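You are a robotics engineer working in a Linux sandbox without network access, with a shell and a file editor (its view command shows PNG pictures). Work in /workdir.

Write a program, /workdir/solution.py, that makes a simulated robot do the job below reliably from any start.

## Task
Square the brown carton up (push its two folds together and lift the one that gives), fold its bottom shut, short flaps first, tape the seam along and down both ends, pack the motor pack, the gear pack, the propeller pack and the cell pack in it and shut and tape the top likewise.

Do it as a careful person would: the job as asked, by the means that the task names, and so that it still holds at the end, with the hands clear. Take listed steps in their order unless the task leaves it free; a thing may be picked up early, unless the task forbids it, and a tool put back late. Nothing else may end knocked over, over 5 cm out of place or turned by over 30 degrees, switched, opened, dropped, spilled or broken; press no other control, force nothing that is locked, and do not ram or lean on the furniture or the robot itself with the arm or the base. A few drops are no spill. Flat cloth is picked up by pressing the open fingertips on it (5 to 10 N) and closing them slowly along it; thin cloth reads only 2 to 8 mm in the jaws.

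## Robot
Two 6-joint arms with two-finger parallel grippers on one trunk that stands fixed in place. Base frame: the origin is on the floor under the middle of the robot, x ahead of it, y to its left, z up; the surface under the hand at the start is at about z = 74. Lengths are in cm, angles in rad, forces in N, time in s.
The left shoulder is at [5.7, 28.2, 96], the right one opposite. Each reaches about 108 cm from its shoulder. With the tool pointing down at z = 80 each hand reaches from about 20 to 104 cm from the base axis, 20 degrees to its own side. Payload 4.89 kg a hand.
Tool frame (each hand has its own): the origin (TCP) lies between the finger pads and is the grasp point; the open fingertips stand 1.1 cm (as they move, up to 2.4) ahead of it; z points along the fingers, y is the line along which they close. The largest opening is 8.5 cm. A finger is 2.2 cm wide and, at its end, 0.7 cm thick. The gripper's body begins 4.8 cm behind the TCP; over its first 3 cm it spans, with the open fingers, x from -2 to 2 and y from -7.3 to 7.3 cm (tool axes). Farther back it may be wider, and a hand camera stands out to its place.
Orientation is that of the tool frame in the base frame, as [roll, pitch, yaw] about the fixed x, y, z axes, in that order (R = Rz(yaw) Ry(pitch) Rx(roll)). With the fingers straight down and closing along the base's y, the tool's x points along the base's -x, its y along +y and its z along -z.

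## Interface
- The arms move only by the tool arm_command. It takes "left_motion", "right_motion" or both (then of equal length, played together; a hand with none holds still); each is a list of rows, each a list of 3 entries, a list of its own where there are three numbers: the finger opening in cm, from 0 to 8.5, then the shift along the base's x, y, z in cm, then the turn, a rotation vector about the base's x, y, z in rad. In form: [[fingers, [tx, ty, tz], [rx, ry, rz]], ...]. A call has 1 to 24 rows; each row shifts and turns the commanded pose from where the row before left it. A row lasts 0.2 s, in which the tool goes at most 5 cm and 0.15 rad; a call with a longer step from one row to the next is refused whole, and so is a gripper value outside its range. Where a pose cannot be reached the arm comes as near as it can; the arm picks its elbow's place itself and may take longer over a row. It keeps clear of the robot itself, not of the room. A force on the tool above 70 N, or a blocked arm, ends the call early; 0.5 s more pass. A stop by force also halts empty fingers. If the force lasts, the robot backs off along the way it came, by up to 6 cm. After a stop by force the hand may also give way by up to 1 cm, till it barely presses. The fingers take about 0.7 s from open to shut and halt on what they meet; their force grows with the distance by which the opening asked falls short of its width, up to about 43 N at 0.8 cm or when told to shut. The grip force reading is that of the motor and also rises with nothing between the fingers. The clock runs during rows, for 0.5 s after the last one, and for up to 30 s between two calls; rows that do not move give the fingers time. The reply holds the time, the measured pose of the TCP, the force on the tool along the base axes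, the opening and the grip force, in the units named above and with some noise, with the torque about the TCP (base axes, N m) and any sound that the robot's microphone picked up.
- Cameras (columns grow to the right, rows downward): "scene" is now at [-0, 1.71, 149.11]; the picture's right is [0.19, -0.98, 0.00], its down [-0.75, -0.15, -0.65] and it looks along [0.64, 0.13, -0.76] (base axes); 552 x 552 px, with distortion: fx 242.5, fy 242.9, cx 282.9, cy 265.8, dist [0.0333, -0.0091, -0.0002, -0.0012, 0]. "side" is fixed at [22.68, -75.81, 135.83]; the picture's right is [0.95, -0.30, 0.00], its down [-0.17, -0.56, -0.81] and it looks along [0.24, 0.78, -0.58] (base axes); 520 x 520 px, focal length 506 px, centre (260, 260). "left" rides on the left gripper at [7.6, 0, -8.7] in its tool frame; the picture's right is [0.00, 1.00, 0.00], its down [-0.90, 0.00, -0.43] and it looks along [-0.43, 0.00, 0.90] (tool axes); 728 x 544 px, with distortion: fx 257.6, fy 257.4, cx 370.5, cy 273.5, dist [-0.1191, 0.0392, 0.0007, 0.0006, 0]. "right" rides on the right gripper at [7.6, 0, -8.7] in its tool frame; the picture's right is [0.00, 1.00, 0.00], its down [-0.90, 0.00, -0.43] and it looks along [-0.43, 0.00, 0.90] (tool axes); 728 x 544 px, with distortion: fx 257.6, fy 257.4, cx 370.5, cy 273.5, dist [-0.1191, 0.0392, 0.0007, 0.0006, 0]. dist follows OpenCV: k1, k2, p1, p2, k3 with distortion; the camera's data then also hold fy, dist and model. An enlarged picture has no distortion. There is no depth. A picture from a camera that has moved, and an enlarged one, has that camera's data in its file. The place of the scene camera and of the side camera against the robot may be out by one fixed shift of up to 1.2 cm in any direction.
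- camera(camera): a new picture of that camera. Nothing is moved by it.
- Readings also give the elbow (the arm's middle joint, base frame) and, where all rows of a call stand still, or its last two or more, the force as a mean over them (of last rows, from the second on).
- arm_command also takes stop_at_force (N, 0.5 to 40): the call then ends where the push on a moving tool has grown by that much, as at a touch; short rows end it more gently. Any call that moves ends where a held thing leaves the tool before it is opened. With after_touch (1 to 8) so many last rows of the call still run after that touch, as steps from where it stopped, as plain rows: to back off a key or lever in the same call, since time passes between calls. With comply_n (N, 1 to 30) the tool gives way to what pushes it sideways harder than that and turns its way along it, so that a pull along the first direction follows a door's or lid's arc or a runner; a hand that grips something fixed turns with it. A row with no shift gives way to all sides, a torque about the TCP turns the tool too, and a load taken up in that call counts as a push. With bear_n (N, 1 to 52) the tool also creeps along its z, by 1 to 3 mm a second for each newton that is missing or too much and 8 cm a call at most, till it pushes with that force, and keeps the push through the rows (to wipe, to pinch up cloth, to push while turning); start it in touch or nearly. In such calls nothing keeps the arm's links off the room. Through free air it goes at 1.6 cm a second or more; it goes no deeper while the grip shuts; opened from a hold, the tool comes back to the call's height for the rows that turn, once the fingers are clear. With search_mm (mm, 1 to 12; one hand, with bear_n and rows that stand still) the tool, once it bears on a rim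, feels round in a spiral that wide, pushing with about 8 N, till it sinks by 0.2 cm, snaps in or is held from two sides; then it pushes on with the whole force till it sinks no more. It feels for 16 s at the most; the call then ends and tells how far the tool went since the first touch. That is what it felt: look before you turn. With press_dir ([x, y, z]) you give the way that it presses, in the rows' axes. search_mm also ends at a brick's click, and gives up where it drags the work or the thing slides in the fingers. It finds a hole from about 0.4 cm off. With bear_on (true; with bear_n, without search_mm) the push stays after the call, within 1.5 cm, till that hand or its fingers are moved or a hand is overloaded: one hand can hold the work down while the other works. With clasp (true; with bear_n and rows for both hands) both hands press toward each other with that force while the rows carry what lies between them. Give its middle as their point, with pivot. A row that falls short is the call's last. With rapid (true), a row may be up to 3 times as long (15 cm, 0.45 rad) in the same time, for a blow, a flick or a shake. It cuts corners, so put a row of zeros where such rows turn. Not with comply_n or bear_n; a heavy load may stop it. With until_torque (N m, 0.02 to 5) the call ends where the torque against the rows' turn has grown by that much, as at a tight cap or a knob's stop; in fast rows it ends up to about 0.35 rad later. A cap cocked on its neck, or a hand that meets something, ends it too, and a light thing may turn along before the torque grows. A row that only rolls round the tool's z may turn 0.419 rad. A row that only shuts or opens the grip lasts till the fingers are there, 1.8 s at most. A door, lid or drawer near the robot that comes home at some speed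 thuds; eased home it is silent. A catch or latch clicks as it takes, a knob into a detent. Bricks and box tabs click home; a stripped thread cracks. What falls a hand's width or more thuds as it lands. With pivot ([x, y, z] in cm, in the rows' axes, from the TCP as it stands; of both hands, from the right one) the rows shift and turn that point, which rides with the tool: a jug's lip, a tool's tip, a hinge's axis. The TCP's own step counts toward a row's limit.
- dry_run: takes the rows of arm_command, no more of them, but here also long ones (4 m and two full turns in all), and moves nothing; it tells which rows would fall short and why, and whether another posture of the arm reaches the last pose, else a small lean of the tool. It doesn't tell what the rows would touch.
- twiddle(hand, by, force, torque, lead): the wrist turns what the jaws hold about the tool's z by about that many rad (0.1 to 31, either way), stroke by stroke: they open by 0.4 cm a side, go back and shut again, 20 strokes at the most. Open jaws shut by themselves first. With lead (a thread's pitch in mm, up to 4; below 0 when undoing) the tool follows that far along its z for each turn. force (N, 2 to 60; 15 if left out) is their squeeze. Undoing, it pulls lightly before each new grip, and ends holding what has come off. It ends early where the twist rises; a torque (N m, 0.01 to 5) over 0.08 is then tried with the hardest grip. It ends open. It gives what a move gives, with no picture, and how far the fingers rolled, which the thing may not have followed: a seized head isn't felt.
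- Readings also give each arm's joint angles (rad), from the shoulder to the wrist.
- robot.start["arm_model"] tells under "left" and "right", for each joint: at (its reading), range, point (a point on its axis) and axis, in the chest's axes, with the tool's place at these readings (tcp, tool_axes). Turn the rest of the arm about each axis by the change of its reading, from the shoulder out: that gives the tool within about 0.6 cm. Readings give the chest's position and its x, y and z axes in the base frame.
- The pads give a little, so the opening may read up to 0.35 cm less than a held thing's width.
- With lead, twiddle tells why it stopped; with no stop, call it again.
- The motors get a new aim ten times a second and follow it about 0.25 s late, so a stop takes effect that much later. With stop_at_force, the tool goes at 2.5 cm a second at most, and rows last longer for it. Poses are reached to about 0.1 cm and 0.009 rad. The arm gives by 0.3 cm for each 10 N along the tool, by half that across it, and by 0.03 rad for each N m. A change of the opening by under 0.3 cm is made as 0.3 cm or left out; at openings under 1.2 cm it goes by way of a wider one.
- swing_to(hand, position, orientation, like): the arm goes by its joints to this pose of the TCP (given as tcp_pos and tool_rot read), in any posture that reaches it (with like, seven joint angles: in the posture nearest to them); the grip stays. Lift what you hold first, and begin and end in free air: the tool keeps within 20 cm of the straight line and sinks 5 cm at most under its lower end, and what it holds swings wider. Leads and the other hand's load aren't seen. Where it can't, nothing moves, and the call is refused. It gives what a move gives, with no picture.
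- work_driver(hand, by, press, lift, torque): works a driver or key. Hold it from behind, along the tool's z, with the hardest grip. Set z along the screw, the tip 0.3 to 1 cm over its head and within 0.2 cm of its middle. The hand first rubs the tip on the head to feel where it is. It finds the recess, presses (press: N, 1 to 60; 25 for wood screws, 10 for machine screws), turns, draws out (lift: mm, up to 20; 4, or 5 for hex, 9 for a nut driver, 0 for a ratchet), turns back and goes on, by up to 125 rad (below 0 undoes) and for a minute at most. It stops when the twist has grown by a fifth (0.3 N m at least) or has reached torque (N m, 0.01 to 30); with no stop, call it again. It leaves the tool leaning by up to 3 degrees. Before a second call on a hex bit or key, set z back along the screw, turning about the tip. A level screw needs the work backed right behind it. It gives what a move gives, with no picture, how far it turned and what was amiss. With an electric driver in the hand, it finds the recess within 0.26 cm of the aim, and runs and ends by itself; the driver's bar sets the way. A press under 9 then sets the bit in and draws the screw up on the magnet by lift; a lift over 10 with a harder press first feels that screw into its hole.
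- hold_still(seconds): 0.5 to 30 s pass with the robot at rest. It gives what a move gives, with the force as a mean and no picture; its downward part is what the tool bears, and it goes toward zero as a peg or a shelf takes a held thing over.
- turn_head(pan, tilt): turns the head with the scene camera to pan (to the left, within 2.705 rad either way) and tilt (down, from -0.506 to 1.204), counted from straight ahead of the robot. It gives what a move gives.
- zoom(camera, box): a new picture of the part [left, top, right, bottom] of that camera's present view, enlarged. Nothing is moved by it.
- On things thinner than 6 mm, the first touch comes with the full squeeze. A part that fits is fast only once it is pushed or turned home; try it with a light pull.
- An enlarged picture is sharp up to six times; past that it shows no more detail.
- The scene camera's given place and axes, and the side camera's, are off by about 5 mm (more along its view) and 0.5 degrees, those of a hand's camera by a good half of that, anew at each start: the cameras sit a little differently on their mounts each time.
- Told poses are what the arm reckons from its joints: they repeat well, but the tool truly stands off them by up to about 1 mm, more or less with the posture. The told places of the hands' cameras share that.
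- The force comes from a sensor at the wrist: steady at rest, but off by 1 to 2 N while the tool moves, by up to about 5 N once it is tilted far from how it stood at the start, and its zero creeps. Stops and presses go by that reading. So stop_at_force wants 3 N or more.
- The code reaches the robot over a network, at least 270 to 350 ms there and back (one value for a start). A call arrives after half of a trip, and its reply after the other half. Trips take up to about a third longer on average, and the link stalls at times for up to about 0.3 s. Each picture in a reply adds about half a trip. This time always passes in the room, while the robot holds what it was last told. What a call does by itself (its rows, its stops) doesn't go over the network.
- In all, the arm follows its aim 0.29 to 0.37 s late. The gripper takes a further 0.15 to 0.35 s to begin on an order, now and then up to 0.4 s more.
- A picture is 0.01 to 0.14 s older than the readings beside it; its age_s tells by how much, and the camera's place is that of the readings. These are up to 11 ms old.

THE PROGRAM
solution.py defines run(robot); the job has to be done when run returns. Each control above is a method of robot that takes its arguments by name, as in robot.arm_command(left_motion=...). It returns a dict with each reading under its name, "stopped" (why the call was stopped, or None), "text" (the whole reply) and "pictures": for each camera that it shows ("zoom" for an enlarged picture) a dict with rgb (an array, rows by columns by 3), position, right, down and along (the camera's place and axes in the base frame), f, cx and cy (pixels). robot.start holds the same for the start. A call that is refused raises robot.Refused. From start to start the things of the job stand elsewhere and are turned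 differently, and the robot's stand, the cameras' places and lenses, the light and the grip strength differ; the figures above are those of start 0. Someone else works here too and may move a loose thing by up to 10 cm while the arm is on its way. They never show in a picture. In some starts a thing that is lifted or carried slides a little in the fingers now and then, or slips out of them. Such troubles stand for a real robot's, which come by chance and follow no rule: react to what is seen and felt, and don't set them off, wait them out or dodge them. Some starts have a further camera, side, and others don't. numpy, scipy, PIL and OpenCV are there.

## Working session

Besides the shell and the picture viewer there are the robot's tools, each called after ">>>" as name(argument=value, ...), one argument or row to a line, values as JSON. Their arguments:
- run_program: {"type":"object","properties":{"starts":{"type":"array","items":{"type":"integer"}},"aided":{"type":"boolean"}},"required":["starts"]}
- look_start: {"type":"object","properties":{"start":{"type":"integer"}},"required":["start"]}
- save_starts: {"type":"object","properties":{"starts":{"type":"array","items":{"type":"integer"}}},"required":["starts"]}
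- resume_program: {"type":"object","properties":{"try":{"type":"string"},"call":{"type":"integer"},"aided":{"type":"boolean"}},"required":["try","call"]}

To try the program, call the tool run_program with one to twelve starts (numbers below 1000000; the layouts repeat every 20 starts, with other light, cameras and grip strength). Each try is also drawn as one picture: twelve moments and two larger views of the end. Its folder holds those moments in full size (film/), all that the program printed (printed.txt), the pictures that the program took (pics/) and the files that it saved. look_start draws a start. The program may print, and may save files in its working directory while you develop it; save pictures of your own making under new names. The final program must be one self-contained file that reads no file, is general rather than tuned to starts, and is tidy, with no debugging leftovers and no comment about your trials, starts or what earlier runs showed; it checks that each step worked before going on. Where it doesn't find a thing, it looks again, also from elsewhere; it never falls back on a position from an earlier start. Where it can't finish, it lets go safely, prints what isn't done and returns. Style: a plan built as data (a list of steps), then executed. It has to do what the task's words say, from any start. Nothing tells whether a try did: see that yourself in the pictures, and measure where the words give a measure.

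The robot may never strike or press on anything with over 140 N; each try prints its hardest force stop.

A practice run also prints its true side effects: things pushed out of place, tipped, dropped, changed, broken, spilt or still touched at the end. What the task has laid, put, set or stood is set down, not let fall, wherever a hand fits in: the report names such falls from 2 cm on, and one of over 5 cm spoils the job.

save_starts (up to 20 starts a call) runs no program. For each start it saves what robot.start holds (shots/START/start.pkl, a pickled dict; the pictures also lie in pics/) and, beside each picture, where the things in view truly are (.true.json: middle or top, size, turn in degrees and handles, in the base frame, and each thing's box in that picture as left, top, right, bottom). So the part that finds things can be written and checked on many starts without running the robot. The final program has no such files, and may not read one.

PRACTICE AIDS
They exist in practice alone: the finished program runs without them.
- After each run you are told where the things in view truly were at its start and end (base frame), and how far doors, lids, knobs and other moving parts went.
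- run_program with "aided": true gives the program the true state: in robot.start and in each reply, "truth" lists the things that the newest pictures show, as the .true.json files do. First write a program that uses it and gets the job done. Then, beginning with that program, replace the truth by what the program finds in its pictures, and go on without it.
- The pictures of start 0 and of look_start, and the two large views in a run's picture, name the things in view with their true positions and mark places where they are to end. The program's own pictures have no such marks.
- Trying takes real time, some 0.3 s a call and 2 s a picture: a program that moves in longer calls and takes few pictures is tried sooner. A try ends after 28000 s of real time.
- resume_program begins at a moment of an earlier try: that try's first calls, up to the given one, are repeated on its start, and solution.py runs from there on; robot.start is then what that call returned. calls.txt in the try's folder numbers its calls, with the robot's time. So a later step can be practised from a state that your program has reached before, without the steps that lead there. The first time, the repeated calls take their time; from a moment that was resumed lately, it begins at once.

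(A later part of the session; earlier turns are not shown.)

>>> run_program(
  starts=[412,413,414,415,416,417,418,419,420,421,422,423],
)

```text
start 412: the program ran to its end; ended at 989 s after 383 calls; force stops 0; side effects: none; picture: runs/099_start412/film.png
truly, at the start (base frame, cm): brown carton middle [55.5, -28.3, 74.2], turned -111.0 degrees; motor pack middle [59.5, -0.8, 75.9], turned 92.0 degrees; brown carton inside top [51.8, -26.8, 81.8], turned -111.0 degrees; gear pack middle [68.5, -0.4, 75.7], turned 92.0 degrees; propeller pack middle [59.1, 11.2, 75.6], turned 92.0 degrees; cell pack middle [68.1, 11.6, 76.0], turned 92.0 degrees; brown carton back wall middle [50.1, -42.2, 75.1], turned to 178.0 degrees (shut 90.0, open 0.0); packing tray middle [63.8, 5.4, 74.7], turned 2.0 degrees; brown carton back bottom flap middle [42.3, -39.2, 75.1], turned to 0.0 degrees (shut 90.0, open 0.0); brown carton back top flap middle [57.9, -45.3, 75.1], turned to 0.0 degrees (shut 90.0, open 0.0); brown carton front bottom flap middle [47.7, -25.2, 74.2], turned to 0.0 degrees (shut 90.0, open 0.0); brown carton left wall middle [56.6, -25.5, 74.8], turned to 2.0 degrees (shut 90.0, open 0.0); brown carton front top flap middle [63.3, -31.3, 74.2], turned to 0.0 degrees (shut 90.0, open 0.0); brown carton left bottom flap middle [49.1, -22.6, 74.8], turned to 0.0 degrees (shut 90.0, open 0.0); brown carton left top flap middle [64.0, -28.3, 74.8], turned to 0.0 degrees (shut 90.0, open 0.0); blue tape gun middle [54.1, -65.2, 76.9], turned 4.0 degrees
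truly, at the end (base frame, cm): brown carton middle [56.6, -31.9, 78.7], turned -128.0 degrees; motor pack middle [53.1, -23.7, 76.2], turned 53.0 degrees; brown carton inside top [50.5, -27.2, 74.8], turned -128.0 degrees; gear pack middle [47.5, -31.1, 76.0], turned -128.0 degrees; propeller pack middle [53.1, -23.7, 78.9], turned 53.0 degrees; cell pack middle [47.6, -31.1, 78.9], turned 53.0 degrees; brown carton right top flap middle [46.1, -32.8, 82.9], turned to 89.9 degrees (shut 90.0, open 0.0); brown carton right wall middle [43.8, -35.9, 78.7], turned to 87.6 degrees (shut 90.0, open 0.0); brown carton front top flap middle [53.6, -29.5, 83.3], turned to 90.2 degrees (shut 90.0, open 0.0); brown carton back top flap middle [47.1, -25.3, 83.3], turned to 90.2 degrees (shut 90.0, open 0.0)
truly, parts that move: brown carton back wall turns from 90 (shut) to 0 (open) degrees: 178 at the start, 45 to 178 on the way, 92.4 at the end; brown carton back bottom flap turns from 90 (shut) to 0 (open) degrees: 0 at the start, -13.5 to 90.3 on the way, 90 at the end; brown carton back top flap turns from 90 (shut) to 0 (open) degrees: 0 at the start, -0.1 to 90.2 on the way, 90.2 at the end; brown carton front bottom flap turns from 90 (shut) to 0 (open) degrees: 0 at the start, 0 to 90.3 on the way, 90 at the end; brown carton left wall turns from 90 (shut) to 0 (open) degrees: 2 at the start, 2 to 135 on the way, 87.6 at the end; brown carton front top flap turns from 90 (shut) to 0 (open) degrees: 0 at the start, -15.2 to 90.3 on the way, 90.2 at the end; brown carton left bottom flap turns from 90 (shut) to 0 (open) degrees: 0 at the start, 0 to 91.3 on the way, 89.7 at the end; brown carton left top flap turns from 90 (shut) to 0 (open) degrees: 0 at the start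, 0 to 91.7 on the way, 89.9 at the end
Could not pack the gear pack: the fingers met something on their way to the gear pack.
Done.

start 413: the program ran to its end; ended at 1061 s after 411 calls; force stops 0; side effects: none; picture: runs/099_start413/film.png
truly, at the start (base frame, cm): brown carton middle [48.3, -24.2, 74.2], turned -89.0 degrees; motor pack middle [36.5, 12.5, 75.9], turned 27.0 degrees; brown carton inside top [44.3, -24.2, 81.8], turned -89.0 degrees; gear pack middle [40.6, 4.5, 75.7], turned 27.0 degrees; propeller pack middle [47.1, 18.0, 75.6], turned 27.0 degrees; cell pack middle [51.3, 10.1, 76.0], turned 27.0 degrees; brown carton back top flap middle [56.8, -39.1, 75.1], turned to 0.0 degrees (shut 90.0, open 0.0); brown carton right top flap middle [56.4, -42.1, 74.4], turned to -0.0 degrees (shut 90.0, open 0.0); brown carton back wall middle [48.4, -39.2, 75.1], turned to 178.0 degrees (shut 90.0, open 0.0); brown carton right wall middle [48.5, -42.2, 74.4], turned to 2.0 degrees (shut 90.0, open 0.0); carton leaflet middle [79.2, -24.6, 87.3], turned -85.0 degrees; packing tray middle [43.9, 11.3, 74.7], turned -63.0 degrees; brown carton front top flap middle [56.7, -24.1, 74.2], turned to 0.0 degrees (shut 90.0, open 0.0); brown carton left top flap middle [56.3, -21.1, 74.8], turned to 0.0 degrees (shut 90.0, open 0.0); blue tape gun middle [46.5, -55.8, 76.9], turned -18.0 degrees; brown carton back bottom flap middle [40.0, -39.2, 75.1], turned to 0.0 degrees (shut 90.0, open 0.0)
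truly, at the end (base frame, cm): brown carton middle [52.0, -27.0, 78.7], turned -121.0 degrees; motor pack middle [47.4, -20.0, 76.2], turned 59.0 degrees; brown carton inside top [45.4, -23.0, 74.8], turned -121.0 degrees; gear pack middle [42.7, -27.8, 76.0], turned 60.0 degrees; propeller pack middle [47.6, -19.7, 78.9], turned 59.0 degrees; cell pack middle [42.5, -27.2, 78.9], turned 59.0 degrees; brown carton right top flap middle [41.6, -29.1, 82.9], turned to 89.9 degrees (shut 90.0, open 0.0); brown carton right wall middle [39.7, -32.5, 78.7], turned to 87.7 degrees (shut 90.0, open 0.0); brown carton front top flap middle [48.7, -25.0, 83.3], turned to 90.2 degrees (shut 90.0, open 0.0); blue tape gun middle [46.0, -55.6, 76.9], turned -18.0 degrees
truly, parts that move: brown carton back top flap turns from 90 (shut) to 0 (open) degrees: 0 at the start, 0 to 90 on the way, 90 at the end; brown carton right top flap turns from 90 (shut) to 0 (open) degrees: -0 at the start, -0 to 93.4 on the way, 89.9 at the end; brown carton back wall turns from 90 (shut) to 0 (open) degrees: 178 at the start, 45.1 to 178 on the way, 92.3 at the end; brown carton right wall turns from 90 (shut) to 0 (open) degrees: 2 at the start, 2 to 134.9 on the way, 87.7 at the end; brown carton front top flap turns from 90 (shut) to 0 (open) degrees: 0 at the start, -15.8 to 90.3 on the way, 90.2 at the end; brown carton left top flap turns from 90 (shut) to 0 (open) degrees: 0 at the start, 0 to 93 on the way, 89.9 at the end; brown carton back bottom flap turns from 90 (shut) to 0 (open) degrees: 0 at the start, -13.4 to 90.3 on the way, 90 at the end; brown carton left wall turns from 90 (shut) to 0 (open) degrees: 2 at the start, 2 to 134.9 on the way, 87.7 at the end
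Could not take the tape gun for the bottom: what the right hand held has slipped out.
Done.

start 414: the program ran to its end; ended at 979 s after 382 calls; force stops 0; side effects: none; picture: runs/099_start414/film.png
truly, at the start (base frame, cm): brown carton middle [46.3, -21.2, 74.2], turned -83.0 degrees; motor pack middle [54.5, 1.5, 75.9], turned 136.0 degrees; brown carton inside top [42.4, -21.7, 81.8], turned -83.0 degrees; gear pack middle [60.7, 8.0, 75.7], turned 136.0 degrees; propeller pack middle [45.9, 9.9, 75.6], turned 136.0 degrees; cell pack middle [52.1, 16.4, 76.0], turned 136.0 degrees; blue tape gun middle [51.5, -61.3, 76.9], turned -1.0 degrees; brown carton back top flap middle [56.5, -35.1, 75.1], turned to 0.0 degrees (shut 90.0, open 0.0); packing tray middle [53.3, 9.0, 74.7], turned 46.0 degrees; brown carton back wall middle [48.2, -36.1, 75.1], turned to 178.0 degrees (shut 90.0, open 0.0); brown carton right bottom flap middle [40.6, -40.1, 74.4], turned to -0.0 degrees (shut 90.0, open 0.0); brown carton back bottom flap middle [39.9, -37.1, 75.1], turned to 0.0 degrees (shut 90.0, open 0.0); carton leaflet middle [87.7, -14.6, 87.3], turned -70.0 degrees; brown carton left top flap middle [53.9, -17.3, 74.8], turned to 0.0 degrees (shut 90.0, open 0.0); brown carton front top flap middle [54.6, -20.2, 74.2], turned to 0.0 degrees (shut 90.0, open 0.0); brown carton left wall middle [45.9, -18.2, 74.8], turned to 2.0 degrees (shut 90.0, open 0.0)
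truly, at the end (base frame, cm): brown carton middle [57.3, -30.5, 78.7], turned -126.0 degrees; motor pack middle [53.4, -22.6, 76.2], turned -125.0 degrees; brown carton inside top [51.1, -26.0, 74.8], turned -126.0 degrees; gear pack middle [48.2, -30.2, 76.0], turned 52.0 degrees; propeller pack middle [53.3, -22.8, 78.9], turned -126.0 degrees; cell pack middle [48.1, -30.2, 78.9], turned 143.0 degrees; brown carton right top flap middle [46.8, -31.8, 82.9], turned to 90.0 degrees (shut 90.0, open 0.0); brown carton right wall middle [44.6, -34.9, 78.7], turned to 87.6 degrees (shut 90.0, open 0.0); brown carton front top flap middle [54.2, -28.3, 83.3], turned to 90.2 degrees (shut 90.0, open 0.0); brown carton back top flap middle [47.6, -24.3, 83.3], turned to 90.3 degrees (shut 90.0, open 0.0)
truly, parts that move: brown carton back top flap turns from 90 (shut) to 0 (open) degrees: 0 at the start, 0 to 90.3 on the way, 90.3 at the end; brown carton back wall turns from 90 (shut) to 0 (open) degrees: 178 at the start, 45 to 178 on the way, 92.4 at the end; brown carton right bottom flap turns from 90 (shut) to 0 (open) degrees: -0 at the start, -0 to 93.2 on the way, 89.7 at the end; brown carton back bottom flap turns from 90 (shut) to 0 (open) degrees: 0 at the start, -13.6 to 90.3 on the way, 90 at the end; brown carton left top flap turns from 90 (shut) to 0 (open) degrees: 0 at the start, 0 to 94.6 on the way, 90 at the end; brown carton front top flap turns from 90 (shut) to 0 (open) degrees: 0 at the start, -16.2 to 90.3 on the way, 90.2 at the end; brown carton left wall turns from 90 (shut) to 0 (open) degrees: 2 at the start, 2 to 135 on the way, 87.6 at the end; brown carton left bottom flap turns from 90 (shut) to 0 (open) degrees: 0 at the start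, 0 to 92.4 on the way, 89.7 at the end
Could not pack the gear pack: the fingers met something on their way to the gear pack.
Done.

start 415: the program ran to its end; ended at 852 s after 359 calls; force stops 0; side effects: none; picture: runs/099_start415/film.png
truly, at the start (base frame, cm): brown carton middle [48.0, -20.9, 74.2], turned -84.0 degrees; motor pack middle [59.1, 2.8, 75.9], turned 171.0 degrees; brown carton inside top [44.0, -21.3, 81.8], turned -84.0 degrees; gear pack middle [60.5, 11.6, 75.7], turned 171.0 degrees; propeller pack middle [47.2, 4.7, 75.6], turned 171.0 degrees; cell pack middle [48.7, 13.6, 76.0], turned 171.0 degrees; brown carton back top flap middle [58.0, -34.8, 75.1], turned to 0.0 degrees (shut 90.0, open 0.0); brown carton back wall middle [49.6, -35.8, 75.1], turned to 178.0 degrees (shut 90.0, open 0.0); blue tape gun middle [65.7, -60.6, 76.9], turned -12.0 degrees; packing tray middle [53.9, 8.2, 74.7], turned 81.0 degrees; brown carton back bottom flap middle [41.3, -36.7, 75.1], turned to 0.0 degrees (shut 90.0, open 0.0); brown carton front top flap middle [56.3, -19.9, 74.2], turned to 0.0 degrees (shut 90.0, open 0.0); brown carton left top flap middle [55.6, -17.0, 74.8], turned to 0.0 degrees (shut 90.0, open 0.0); brown carton left wall middle [47.6, -17.9, 74.8], turned to 2.0 degrees (shut 90.0, open 0.0); brown carton front bottom flap middle [39.6, -21.8, 74.2], turned to 0.0 degrees (shut 90.0, open 0.0); brown carton left bottom flap middle [39.7, -18.8, 74.8], turned to 0.0 degrees (shut 90.0, open 0.0)
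truly, at the end (base frame, cm): brown carton middle [58.5, -27.6, 78.7], turned -123.0 degrees; motor pack middle [54.4, -20.1, 76.2], turned -123.0 degrees; brown carton inside top [52.0, -23.5, 74.8], turned -123.0 degrees; gear pack middle [49.4, -27.7, 76.0], turned 58.0 degrees; propeller pack middle [54.3, -20.2, 78.9], turned -122.0 degrees; cell pack middle [49.3, -27.7, 78.9], turned 58.0 degrees; brown carton right top flap middle [48.1, -29.4, 82.9], turned to 89.9 degrees (shut 90.0, open 0.0); brown carton right wall middle [46.1, -32.7, 78.7], turned to 87.6 degrees (shut 90.0, open 0.0)
truly, parts that move: brown carton back top flap turns from 90 (shut) to 0 (open) degrees: 0 at the start, 0 to 90.3 on the way, 90.3 at the end; brown carton back wall turns from 90 (shut) to 0 (open) degrees: 178 at the start, 45 to 178 on the way, 92.4 at the end; brown carton back bottom flap turns from 90 (shut) to 0 (open) degrees: 0 at the start, -13.3 to 90.3 on the way, 90 at the end; brown carton front top flap turns from 90 (shut) to 0 (open) degrees: 0 at the start, -15.9 to 90.3 on the way, 90.2 at the end; brown carton left top flap turns from 90 (shut) to 0 (open) degrees: 0 at the start, 0 to 93.7 on the way, 89.9 at the end; brown carton left wall turns from 90 (shut) to 0 (open) degrees: 2 at the start, 2 to 135 on the way, 87.6 at the end; brown carton front bottom flap turns from 90 (shut) to 0 (open) degrees: 0 at the start, 0 to 90.3 on the way, 90 at the end; brown carton left bottom flap turns from 90 (shut) to 0 (open) degrees: 0 at the start, 0 to 90.8 on the way, 89.7 at the end
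Done.

start 416: the program ran to its end; ended at 866 s after 353 calls; force stops 0; side effects: none; picture: runs/099_start416/film.png
truly, at the start (base frame, cm): brown carton middle [50.1, -10.4, 74.2], turned -66.0 degrees; motor pack middle [54.6, 15.0, 75.9], turned 159.0 degrees; brown carton inside top [46.5, -12.0, 81.8], turned -66.0 degrees; gear pack middle [57.9, 23.4, 75.7], turned 159.0 degrees; propeller pack middle [43.4, 19.4, 75.6], turned 159.0 degrees; cell pack middle [46.7, 27.8, 76.0], turned 159.0 degrees; brown carton back top flap middle [63.8, -20.7, 75.1], turned to 0.0 degrees (shut 90.0, open 0.0); packing tray middle [50.6, 21.4, 74.7], turned 69.0 degrees; brown carton back wall middle [56.2, -24.1, 75.1], turned to 178.0 degrees (shut 90.0, open 0.0); brown carton back bottom flap middle [48.5, -27.5, 75.1], turned to 0.0 degrees (shut 90.0, open 0.0); brown carton front top flap middle [57.8, -7.0, 74.2], turned to 0.0 degrees (shut 90.0, open 0.0); blue tape gun middle [61.1, -45.1, 76.9], turned -2.0 degrees; brown carton left top flap middle [56.2, -4.4, 74.8], turned to 0.0 degrees (shut 90.0, open 0.0); brown carton left wall middle [48.9, -7.6, 74.8], turned to 2.0 degrees (shut 90.0, open 0.0); carton leaflet middle [88.5, -1.4, 87.3], turned -100.0 degrees; brown carton front bottom flap middle [42.4, -13.8, 74.2], turned to 0.0 degrees (shut 90.0, open 0.0)
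truly, at the end (base frame, cm): brown carton middle [58.2, -22.8, 78.7], turned -119.0 degrees; motor pack middle [53.6, -15.8, 76.2], turned -120.0 degrees; brown carton inside top [51.5, -19.0, 74.8], turned -119.0 degrees; gear pack middle [49.1, -23.6, 76.0], turned 60.0 degrees; propeller pack middle [53.6, -15.6, 78.9], turned -120.0 degrees; cell pack middle [49.0, -24.0, 78.9], turned 151.0 degrees; brown carton right top flap middle [47.9, -25.2, 82.9], turned to 89.9 degrees (shut 90.0, open 0.0)
truly, parts that move: brown carton back top flap turns from 90 (shut) to 0 (open) degrees: 0 at the start, 0 to 90.3 on the way, 90.3 at the end; brown carton back wall turns from 90 (shut) to 0 (open) degrees: 178 at the start, 45 to 178 on the way, 92.4 at the end; brown carton back bottom flap turns from 90 (shut) to 0 (open) degrees: 0 at the start, -13.4 to 90.3 on the way, 90 at the end; brown carton front top flap turns from 90 (shut) to 0 (open) degrees: 0 at the start, -15.3 to 90.3 on the way, 90.3 at the end; brown carton left top flap turns from 90 (shut) to 0 (open) degrees: 0 at the start, 0 to 91.5 on the way, 89.9 at the end; brown carton left wall turns from 90 (shut) to 0 (open) degrees: 2 at the start, 2 to 135 on the way, 87.6 at the end; brown carton front bottom flap turns from 90 (shut) to 0 (open) degrees: 0 at the start, 0 to 90.2 on the way, 90 at the end; brown carton left bottom flap turns from 90 (shut) to 0 (open) degrees: 0 at the start, 0 to 90 on the way, 89.7 at the end
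Done.

start 417: the program ran to its end; ended at 856 s after 365 calls; force stops 0; side effects: none; picture: runs/099_start417/film.png
truly, at the start (base frame, cm): brown carton middle [50.5, -20.0, 74.2], turned -90.0 degrees; motor pack middle [67.3, 20.5, 75.9], turned -78.0 degrees; brown carton inside top [46.5, -20.0, 81.8], turned -90.0 degrees; gear pack middle [58.5, 18.6, 75.7], turned -78.0 degrees; propeller pack middle [69.9, 8.8, 75.6], turned -78.0 degrees; cell pack middle [61.1, 6.9, 76.0], turned -78.0 degrees; brown carton back top flap middle [58.9, -35.0, 75.1], turned to 0.0 degrees (shut 90.0, open 0.0); brown carton right top flap middle [58.5, -38.0, 74.4], turned to -0.0 degrees (shut 90.0, open 0.0); brown carton back wall middle [50.5, -35.0, 75.1], turned to 178.0 degrees (shut 90.0, open 0.0); brown carton right wall middle [50.5, -38.0, 74.4], turned to 2.0 degrees (shut 90.0, open 0.0); carton leaflet middle [80.5, -27.5, 87.3], turned -90.0 degrees; brown carton front top flap middle [58.9, -20.0, 74.2], turned to 0.0 degrees (shut 90.0, open 0.0); brown carton left top flap middle [58.5, -17.0, 74.8], turned to 0.0 degrees (shut 90.0, open 0.0); brown carton back bottom flap middle [42.1, -35.0, 75.1], turned to 0.0 degrees (shut 90.0, open 0.0); brown carton left wall middle [50.5, -17.0, 74.8], turned to 2.0 degrees (shut 90.0, open 0.0); brown carton right bottom flap middle [42.5, -38.0, 74.4], turned to -0.0 degrees (shut 90.0, open 0.0)
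truly, at the end (base frame, cm): brown carton middle [57.0, -26.2, 78.7], turned -119.0 degrees; motor pack middle [52.4, -19.0, 76.2], turned -120.0 degrees; brown carton inside top [50.3, -22.5, 74.8], turned -119.0 degrees; gear pack middle [48.0, -27.2, 76.0], turned -120.0 degrees; propeller pack middle [52.2, -18.7, 78.9], turned -118.0 degrees; cell pack middle [47.7, -27.4, 78.9], turned -121.0 degrees; brown carton right top flap middle [46.7, -28.8, 82.9], turned to 90.0 degrees (shut 90.0, open 0.0); brown carton right wall middle [44.9, -32.2, 78.7], turned to 87.5 degrees (shut 90.0, open 0.0)
truly, parts that move: brown carton back top flap turns from 90 (shut) to 0 (open) degrees: 0 at the start, 0 to 90.3 on the way, 90.3 at the end; brown carton right top flap turns from 90 (shut) to 0 (open) degrees: -0 at the start, -0.2 to 95.6 on the way, 90 at the end; brown carton back wall turns from 90 (shut) to 0 (open) degrees: 178 at the start, 45 to 178 on the way, 92.5 at the end; brown carton right wall turns from 90 (shut) to 0 (open) degrees: 2 at the start, 2 to 135 on the way, 87.5 at the end; brown carton front top flap turns from 90 (shut) to 0 (open) degrees: 0 at the start, -15.9 to 90.3 on the way, 90.3 at the end; brown carton left top flap turns from 90 (shut) to 0 (open) degrees: 0 at the start, 0 to 95.3 on the way, 90 at the end; brown carton back bottom flap turns from 90 (shut) to 0 (open) degrees: 0 at the start, -12.9 to 90.3 on the way, 90 at the end; brown carton left wall turns from 90 (shut) to 0 (open) degrees: 2 at the start, 2 to 135 on the way, 87.5 at the end
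Done.

start 418: the program ran to its end; ended at 870 s after 352 calls; force stops 0; side effects: none; picture: runs/099_start418/film.png
truly, at the start (base frame, cm): brown carton middle [45.6, -17.7, 74.2], turned -88.0 degrees; motor pack middle [50.7, 3.8, 75.9], turned 170.0 degrees; brown carton inside top [41.6, -17.9, 81.8], turned -88.0 degrees; gear pack middle [52.3, 12.7, 75.7], turned 170.0 degrees; propeller pack middle [38.9, 5.9, 75.6], turned 170.0 degrees; cell pack middle [40.4, 14.7, 76.0], turned 170.0 degrees; carton leaflet middle [71.9, -24.2, 87.3], turned -89.0 degrees; brown carton back top flap middle [54.5, -32.4, 75.1], turned to 0.0 degrees (shut 90.0, open 0.0); packing tray middle [45.6, 9.3, 74.7], turned 80.0 degrees; brown carton back wall middle [46.1, -32.7, 75.1], turned to 178.0 degrees (shut 90.0, open 0.0); brown carton front top flap middle [53.9, -17.4, 74.2], turned to 0.0 degrees (shut 90.0, open 0.0); brown carton left top flap middle [53.4, -14.4, 74.8], turned to 0.0 degrees (shut 90.0, open 0.0); brown carton back bottom flap middle [37.7, -33.0, 75.1], turned to 0.0 degrees (shut 90.0, open 0.0); brown carton left wall middle [45.5, -14.7, 74.8], turned to 2.0 degrees (shut 90.0, open 0.0); brown carton front bottom flap middle [37.2, -18.0, 74.2], turned to 0.0 degrees (shut 90.0, open 0.0); brown carton left bottom flap middle [37.5, -15.0, 74.8], turned to 0.0 degrees (shut 90.0, open 0.0)
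truly, at the end (base frame, cm): brown carton middle [50.2, -26.1, 78.7], turned -121.0 degrees; motor pack middle [45.6, -18.8, 76.2], turned -121.0 degrees; brown carton inside top [43.7, -22.2, 74.8], turned -121.0 degrees; gear pack middle [41.1, -26.8, 76.0], turned 58.0 degrees; propeller pack middle [45.6, -18.6, 78.9], turned -121.0 degrees; cell pack middle [41.2, -26.7, 78.9], turned 148.0 degrees; brown carton right top flap middle [39.8, -28.2, 82.9], turned to 90.0 degrees (shut 90.0, open 0.0); brown carton front top flap middle [47.0, -24.2, 83.3], turned to 90.3 degrees (shut 90.0, open 0.0); brown carton right wall middle [37.9, -31.5, 78.7], turned to 87.5 degrees (shut 90.0, open 0.0)
truly, parts that move: brown carton back top flap turns from 90 (shut) to 0 (open) degrees: 0 at the start, 0 to 90.3 on the way, 90.3 at the end; brown carton back wall turns from 90 (shut) to 0 (open) degrees: 178 at the start, 45 to 178 on the way, 92.5 at the end; brown carton front top flap turns from 90 (shut) to 0 (open) degrees: 0 at the start, -16.6 to 90.3 on the way, 90.3 at the end; brown carton left top flap turns from 90 (shut) to 0 (open) degrees: 0 at the start, 0 to 92.5 on the way, 90 at the end; brown carton back bottom flap turns from 90 (shut) to 0 (open) degrees: 0 at the start, -13.3 to 90.3 on the way, 90 at the end; brown carton left wall turns from 90 (shut) to 0 (open) degrees: 2 at the start, 2 to 135 on the way, 87.5 at the end; brown carton front bottom flap turns from 90 (shut) to 0 (open) degrees: 0 at the start, 0 to 90.3 on the way, 90 at the end; brown carton left bottom flap turns from 90 (shut) to 0 (open) degrees: 0 at the start, 0 to 92.2 on the way, 89.7 at the end
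Done.

start 419: the program ran to its end; ended at 877 s after 348 calls; force stops 0; side effects: none; picture: runs/099_start419/film.png
truly, at the start (base frame, cm): brown carton middle [53.2, -9.6, 74.2], turned -72.0 degrees; motor pack middle [59.4, 26.5, 75.9], turned -117.0 degrees; brown carton inside top [49.4, -10.8, 81.8], turned -72.0 degrees; gear pack middle [51.4, 30.6, 75.7], turned -117.0 degrees; propeller pack middle [53.9, 15.8, 75.6], turned -117.0 degrees; cell pack middle [45.9, 19.9, 76.0], turned -117.0 degrees; brown carton back top flap middle [65.7, -21.4, 75.1], turned to 0.0 degrees (shut 90.0, open 0.0); brown carton back wall middle [57.7, -23.9, 75.1], turned to 178.0 degrees (shut 90.0, open 0.0); carton leaflet middle [84.2, -2.6, 87.3], turned -94.0 degrees; brown carton front top flap middle [61.2, -7.1, 74.2], turned to 0.0 degrees (shut 90.0, open 0.0); brown carton left top flap middle [59.9, -4.3, 74.8], turned to 0.0 degrees (shut 90.0, open 0.0); packing tray middle [52.7, 23.2, 74.7], turned 153.0 degrees; brown carton left wall middle [52.3, -6.8, 74.8], turned to 2.0 degrees (shut 90.0, open 0.0); brown carton back bottom flap middle [49.7, -26.4, 75.1], turned to 0.0 degrees (shut 90.0, open 0.0); brown carton front bottom flap middle [45.2, -12.2, 74.2], turned to 0.0 degrees (shut 90.0, open 0.0); brown carton left bottom flap middle [44.7, -9.2, 74.8], turned to 0.0 degrees (shut 90.0, open 0.0)
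truly, at the end (base frame, cm): brown carton middle [56.8, -21.4, 78.7], turned -118.0 degrees; motor pack middle [52.1, -14.2, 76.2], turned -117.0 degrees; brown carton inside top [50.1, -17.8, 74.8], turned -118.0 degrees; gear pack middle [47.7, -22.1, 76.0], turned -117.0 degrees; propeller pack middle [51.9, -14.3, 78.9], turned -117.0 degrees; cell pack middle [47.7, -22.4, 78.9], turned -116.0 degrees; brown carton right top flap middle [46.7, -24.0, 82.9], turned to 89.9 degrees (shut 90.0, open 0.0)
truly, parts that move: brown carton back top flap turns from 90 (shut) to 0 (open) degrees: 0 at the start, 0 to 90.3 on the way, 90.2 at the end; brown carton back wall turns from 90 (shut) to 0 (open) degrees: 178 at the start, 45 to 178 on the way, 91.4 at the end; brown carton front top flap turns from 90 (shut) to 0 (open) degrees: 0 at the start, -16.6 to 90.3 on the way, 90.2 at the end; brown carton left top flap turns from 90 (shut) to 0 (open) degrees: 0 at the start, 0 to 90.7 on the way, 89.9 at the end; brown carton left wall turns from 90 (shut) to 0 (open) degrees: 2 at the start, 2 to 135 on the way, 88.6 at the end; brown carton back bottom flap turns from 90 (shut) to 0 (open) degrees: 0 at the start, -14.9 to 90.3 on the way, 90 at the end; brown carton front bottom flap turns from 90 (shut) to 0 (open) degrees: 0 at the start, 0 to 90.2 on the way, 90 at the end; brown carton left bottom flap turns from 90 (shut) to 0 (open) degrees: 0 at the start, 0 to 91.5 on the way, 89.7 at the end
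Done.

start 420: the program ran to its end; ended at 1085 s after 447 calls; force stops 0; side effects: none; picture: runs/099_start420/film.png
truly, at the start (base frame, cm): brown carton middle [42.0, -12.7, 74.2], turned -119.0 degrees; motor pack middle [53.4, 13.5, 75.9], turned 118.0 degrees; brown carton inside top [38.5, -10.8, 81.8], turned -119.0 degrees; gear pack middle [61.4, 17.7, 75.7], turned 118.0 degrees; propeller pack middle [47.8, 24.1, 75.6], turned 118.0 degrees; cell pack middle [55.8, 28.3, 76.0], turned 118.0 degrees; carton leaflet middle [76.3, -17.8, 87.3], turned -92.0 degrees; brown carton left top flap middle [50.4, -13.9, 74.8], turned to 0.0 degrees (shut 90.0, open 0.0); brown carton front top flap middle [49.3, -16.7, 74.2], turned to 0.0 degrees (shut 90.0, open 0.0); brown carton back top flap middle [42.1, -29.9, 75.1], turned to 0.0 degrees (shut 90.0, open 0.0); brown carton left wall middle [43.4, -10.1, 74.8], turned to 2.0 degrees (shut 90.0, open 0.0); packing tray middle [54.6, 20.9, 74.7], turned 28.0 degrees; brown carton right top flap middle [40.3, -32.3, 74.4], turned to -0.0 degrees (shut 90.0, open 0.0); brown carton back wall middle [34.7, -25.8, 75.1], turned to 178.0 degrees (shut 90.0, open 0.0); brown carton left bottom flap middle [36.5, -6.2, 74.8], turned to 0.0 degrees (shut 90.0, open 0.0); brown carton right wall middle [33.3, -28.4, 74.4], turned to 2.0 degrees (shut 90.0, open 0.0)
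truly, at the end (base frame, cm): brown carton middle [50.3, -15.8, 78.7], turned -104.0 degrees; motor pack middle [43.9, -9.9, 76.2], turned 78.0 degrees; brown carton inside top [42.9, -14.0, 74.8], turned -104.0 degrees; gear pack middle [41.9, -19.3, 76.0], turned 77.0 degrees; propeller pack middle [43.9, -9.7, 78.9], turned 77.0 degrees; cell pack middle [41.8, -19.3, 78.9], turned 76.0 degrees; blue tape gun middle [43.9, -49.1, 76.9], turned -10.0 degrees
truly, parts that move: brown carton left top flap turns from 90 (shut) to 0 (open) degrees: 0 at the start, 0 to 93.8 on the way, 89.7 at the end; brown carton front top flap turns from 90 (shut) to 0 (open) degrees: 0 at the start, -14.4 to 90.3 on the way, 89.9 at the end; brown carton back top flap turns from 90 (shut) to 0 (open) degrees: 0 at the start, 0 to 90.3 on the way, 90 at the end; brown carton left wall turns from 90 (shut) to 0 (open) degrees: 2 at the start, 2 to 135 on the way, 87.5 at the end; brown carton right top flap turns from 90 (shut) to 0 (open) degrees: -0 at the start, -0 to 94.7 on the way, 89.7 at the end; brown carton back wall turns from 90 (shut) to 0 (open) degrees: 178 at the start, 45 to 178 on the way, 92.5 at the end; brown carton left bottom flap turns from 90 (shut) to 0 (open) degrees: 0 at the start, 0 to 90.6 on the way, 89.7 at the end; brown carton right wall turns from 90 (shut) to 0 (open) degrees: 2 at the start, 2 to 135 on the way, 87.5 at the end
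Could not tape the top: the tape was not cut.
Done.

start 421: the program ran to its end; ended at 920 s after 378 calls; force stops 0; side effects: none; picture: runs/099_start421/film.png
truly, at the start (base frame, cm): brown carton middle [46.0, 1.7, 74.2], turned -75.0 degrees; motor pack middle [46.2, 23.9, 75.9], turned 111.0 degrees; brown carton inside top [42.2, 0.7, 81.8], turned -75.0 degrees; gear pack middle [54.6, 27.1, 75.7], turned 111.0 degrees; propeller pack middle [41.9, 35.1, 75.6], turned 111.0 degrees; cell pack middle [50.3, 38.3, 76.0], turned 111.0 degrees; brown carton back top flap middle [57.9, -10.7, 75.1], turned to 0.0 degrees (shut 90.0, open 0.0); brown carton back wall middle [49.8, -12.8, 75.1], turned to 178.0 degrees (shut 90.0, open 0.0); brown carton front top flap middle [54.1, 3.8, 74.2], turned to 0.0 degrees (shut 90.0, open 0.0); brown carton left top flap middle [53.0, 6.6, 74.8], turned to 0.0 degrees (shut 90.0, open 0.0); brown carton left wall middle [45.3, 4.6, 74.8], turned to 2.0 degrees (shut 90.0, open 0.0); brown carton back bottom flap middle [41.7, -14.9, 75.1], turned to 0.0 degrees (shut 90.0, open 0.0); carton leaflet middle [82.0, -6.5, 87.3], turned -73.0 degrees; brown carton front bottom flap middle [37.9, -0.4, 74.2], turned to 0.0 degrees (shut 90.0, open 0.0); brown carton left bottom flap middle [37.5, 2.6, 74.8], turned to 0.0 degrees (shut 90.0, open 0.0); packing tray middle [48.3, 31.1, 74.7], turned 21.0 degrees
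truly, at the end (base frame, cm): brown carton middle [57.2, -21.9, 78.7], turned -121.0 degrees; motor pack middle [53.0, -13.9, 76.2], turned 58.0 degrees; brown carton inside top [50.6, -18.0, 74.8], turned -121.0 degrees; gear pack middle [48.1, -22.5, 76.0], turned 60.0 degrees; propeller pack middle [53.1, -13.7, 78.9], turned 58.0 degrees; cell pack middle [48.2, -22.4, 78.9], turned 60.0 degrees; brown carton right top flap middle [46.7, -24.0, 82.9], turned to 90.0 degrees (shut 90.0, open 0.0)
truly, parts that move: brown carton back top flap turns from 90 (shut) to 0 (open) degrees: 0 at the start, 0 to 90.3 on the way, 90.3 at the end; brown carton back wall turns from 90 (shut) to 0 (open) degrees: 178 at the start, 45 to 178 on the way, 92.4 at the end; brown carton front top flap turns from 90 (shut) to 0 (open) degrees: 0 at the start, -16.1 to 90.3 on the way, 90.3 at the end; brown carton left top flap turns from 90 (shut) to 0 (open) degrees: 0 at the start, 0 to 97.4 on the way, 90 at the end; brown carton left wall turns from 90 (shut) to 0 (open) degrees: 2 at the start, 2 to 135 on the way, 87.6 at the end; brown carton back bottom flap turns from 90 (shut) to 0 (open) degrees: 0 at the start, -13.7 to 90.3 on the way, 90 at the end; brown carton front bottom flap turns from 90 (shut) to 0 (open) degrees: 0 at the start, 0 to 90.3 on the way, 90 at the end; brown carton left bottom flap turns from 90 (shut) to 0 (open) degrees: 0 at the start, 0 to 97.2 on the way, 89.7 at the end
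Done.

start 422: the program ran to its end; ended at 1441 s after 512 calls; force stops 0; side effects: none; picture: runs/099_start422/film.png
truly, at the start (base frame, cm): brown carton middle [75.4, -16.2, 74.2], turned -12.0 degrees; motor pack middle [63.2, 15.7, 75.9], turned -77.0 degrees; brown carton inside top [74.5, -20.1, 81.8], turned -12.0 degrees; gear pack middle [54.5, 13.6, 75.7], turned -77.0 degrees; propeller pack middle [66.0, 4.0, 75.6], turned -77.0 degrees; cell pack middle [57.2, 2.0, 76.0], turned -77.0 degrees; packing tray middle [60.2, 8.8, 74.7], turned -167.0 degrees; brown carton left bottom flap middle [70.7, -23.4, 74.8], turned to 0.0 degrees (shut 90.0, open 0.0); brown carton front bottom flap middle [73.6, -24.4, 74.2], turned to 0.0 degrees (shut 90.0, open 0.0); brown carton left wall middle [72.4, -15.6, 74.8], turned to 2.0 degrees (shut 90.0, open 0.0); brown carton left top flap middle [74.1, -7.8, 74.8], turned to 0.0 degrees (shut 90.0, open 0.0); brown carton front top flap middle [77.1, -8.0, 74.2], turned to 0.0 degrees (shut 90.0, open 0.0); brown carton back bottom flap middle [88.3, -27.6, 75.1], turned to 0.0 degrees (shut 90.0, open 0.0)
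truly, at the end (base frame, cm): brown carton middle [84.2, -26.9, 78.7], turned -176.0 degrees; motor pack middle [87.9, -19.1, 76.2], turned -176.0 degrees; brown carton inside top [83.6, -19.3, 74.8], turned -176.0 degrees; gear pack middle [78.7, -19.4, 76.0], turned -179.0 degrees; propeller pack middle [87.9, -19.1, 78.9], turned -176.0 degrees; cell pack middle [78.6, -19.6, 78.9], turned -178.0 degrees
truly, parts that move: brown carton left bottom flap turns from 90 (shut) to 0 (open) degrees: 0 at the start, 0 to 95.5 on the way, 89.7 at the end; brown carton front bottom flap turns from 90 (shut) to 0 (open) degrees: 0 at the start, 0 to 90.3 on the way, 90 at the end; brown carton left wall turns from 90 (shut) to 0 (open) degrees: 2 at the start, 2 to 135 on the way, 87.5 at the end; brown carton left top flap turns from 90 (shut) to 0 (open) degrees: 0 at the start, 0 to 96 on the way, 89.9 at the end; brown carton front top flap turns from 90 (shut) to 0 (open) degrees: 0 at the start, -15.9 to 90.3 on the way, 90.3 at the end; brown carton back bottom flap turns from 90 (shut) to 0 (open) degrees: 0 at the start, -13.1 to 90.3 on the way, 90 at the end; brown carton back top flap turns from 90 (shut) to 0 (open) degrees: 0 at the start, 0 to 90.3 on the way, 90.3 at the end; brown carton back wall turns from 90 (shut) to 0 (open) degrees: 178 at the start, 45 to 178 on the way, 92.5 at the end
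Could not lay the tape gun down: what the right hand held has slipped out.
Done.

start 423: the program ran to its end; ended at 2338 s after 790 calls; force stops 0; side effects: none; picture: runs/099_start423/film.png
truly, at the start (base frame, cm): brown carton middle [50.4, -13.5, 74.2], turned -82.0 degrees; motor pack middle [58.8, 16.2, 75.9], turned -164.0 degrees; brown carton inside top [46.5, -14.1, 81.8], turned -82.0 degrees; gear pack middle [56.3, 24.9, 75.7], turned -164.0 degrees; propeller pack middle [47.3, 12.9, 75.6], turned -164.0 degrees; cell pack middle [44.8, 21.6, 76.0], turned -164.0 degrees; brown carton back top flap middle [60.9, -27.1, 75.1], turned to 0.0 degrees (shut 90.0, open 0.0); brown carton back wall middle [52.6, -28.4, 75.1], turned to 178.0 degrees (shut 90.0, open 0.0); brown carton right top flap middle [61.0, -30.2, 74.4], turned to -0.0 degrees (shut 90.0, open 0.0); brown carton right wall middle [53.1, -31.4, 74.4], turned to 2.0 degrees (shut 90.0, open 0.0); brown carton front top flap middle [58.7, -12.3, 74.2], turned to 0.0 degrees (shut 90.0, open 0.0); brown carton back bottom flap middle [44.4, -29.6, 75.1], turned to 0.0 degrees (shut 90.0, open 0.0); brown carton left top flap middle [57.9, -9.4, 74.8], turned to 0.0 degrees (shut 90.0, open 0.0); brown carton left wall middle [50.0, -10.5, 74.8], turned to 2.0 degrees (shut 90.0, open 0.0); brown carton right bottom flap middle [45.2, -32.5, 74.4], turned to -0.0 degrees (shut 90.0, open 0.0); brown carton front bottom flap middle [42.2, -14.8, 74.2], turned to 0.0 degrees (shut 90.0, open 0.0)
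truly, at the end (base frame, cm): brown carton middle [58.6, -23.8, 78.7], turned -122.0 degrees; motor pack middle [54.5, -15.9, 76.2], turned -122.0 degrees; brown carton inside top [52.1, -19.7, 74.8], turned -122.0 degrees; gear pack middle [49.6, -23.7, 76.0], turned -123.0 degrees; propeller pack middle [54.4, -16.0, 78.9], turned -122.0 degrees; cell pack middle [49.6, -23.7, 78.9], turned -122.0 degrees; brown carton right top flap middle [48.5, -25.6, 82.9], turned to 90.0 degrees (shut 90.0, open 0.0)
truly, parts that move: brown carton back top flap turns from 90 (shut) to 0 (open) degrees: 0 at the start, 0 to 90.3 on the way, 90.3 at the end; brown carton back wall turns from 90 (shut) to 0 (open) degrees: 178 at the start, 45 to 178 on the way, 90.1 at the end; brown carton right top flap turns from 90 (shut) to 0 (open) degrees: -0 at the start, -0 to 98.3 on the way, 90 at the end; brown carton right wall turns from 90 (shut) to 0 (open) degrees: 2 at the start, 2 to 135 on the way, 89.9 at the end; brown carton front top flap turns from 90 (shut) to 0 (open) degrees: 0 at the start, -16.5 to 90.3 on the way, 90.3 at the end; brown carton back bottom flap turns from 90 (shut) to 0 (open) degrees: 0 at the start, -13.7 to 90.3 on the way, 90 at the end; brown carton left top flap turns from 90 (shut) to 0 (open) degrees: 0 at the start, 0 to 98.1 on the way, 90 at the end; brown carton left wall turns from 90 (shut) to 0 (open) degrees: 2 at the start, 2 to 135 on the way, 89.9 at the end
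Could not tape the bottom: what the right hand held has slipped out.
Could not tape the bottom: what the right hand held has slipped out.
Could not have the tape gun at hand while holding the bottom: no free way for the arms.
Could not have the tape gun at hand for the bottom: the right hand fell short of its way.
Could not have the tape gun at hand for the bottom: the right hand fell short of its way.
Could not have the tape gun at hand for the bottom: no free way for the arms.
Could not have the tape gun at hand for the bottom: no free way for the arms.
Could not fold the bottom's short flaps: the carton has left its place.
Could not tape the bottom: the roller found nothing firm to bear on.
Could not see where the bottom's seam lies: the carton is not to be seen as it should be.
Could not fold the bottom's short flaps: the carton has left its place.
Could not pack the motor pack: what the left hand held has slipped out.
Could not pack the motor pack: the fingers met something on their way to the motor pack.
Could not pack the gear pack: what the left hand held has slipped out.
Done.
```

```bash
cd /workdir && md5sum solution.py && python3 dev/sheet.py 099 | tail -4 && ls runs/099_start423/pics | grep png | sed 's/.png//;s/_right/r/;s/_left/l/;s/_scene/s/' | tr '\n' ' '
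```

```text
2777fb807d04f20af0c5efb160027fc4  solution.py
099_start420 [('187', '190'), ('494', '496')]
099_start421 [('187', '189'), ('421', '423')]
099_start422 [('276', '279'), ('532', '535')]
099_start423 [('483', '485'), ('548', '550'), ('848', '850')]
000l 000r 000s 000_side 005s 006l 007r 010l 011r 031l 032r 045l 046r 059l 060r 078l 079r 093l 094r 098r 104r 112r 116r 121r 123r 126r 130r 145r 148r 151r 156r 172r 174r 176r 180r 181l 182r 184r 187r 192r 200r 203r 207r 215r 225r 228r 233r 240r 250r 254r 258r 261r 279r 294r 297r 301r 306r 308r 312r 315r 318r 332r 336l 337r 339l 340r 345l 346r 357l 358r 361l 362r 374l 375r 377r 382r 387r 430r 435l 436r 440r 446l 447r 449l 450r 455l 456r 467l 468r 471l 472r 483l 485r 488r 493r 497r 540r 545r 548l 550r 552l 553r 563l 564r 574l 575r 585l 586r 597l 599l 607l 608r 611l 612r 615l 618l 620l 624l 626l 633l 636l 638l 641l 643l 651l 652r 658l 661l 665l 673l 674r 676l 677r 680l 683l 686l 689l 693l 700l 701r 707l 710l 712l 720l 721r 727l 730l 734l 741l 742r 748l 750l 751r 767l 768r 780l 781r 784r 789r 794r 840r 845r 848l 850r 
```

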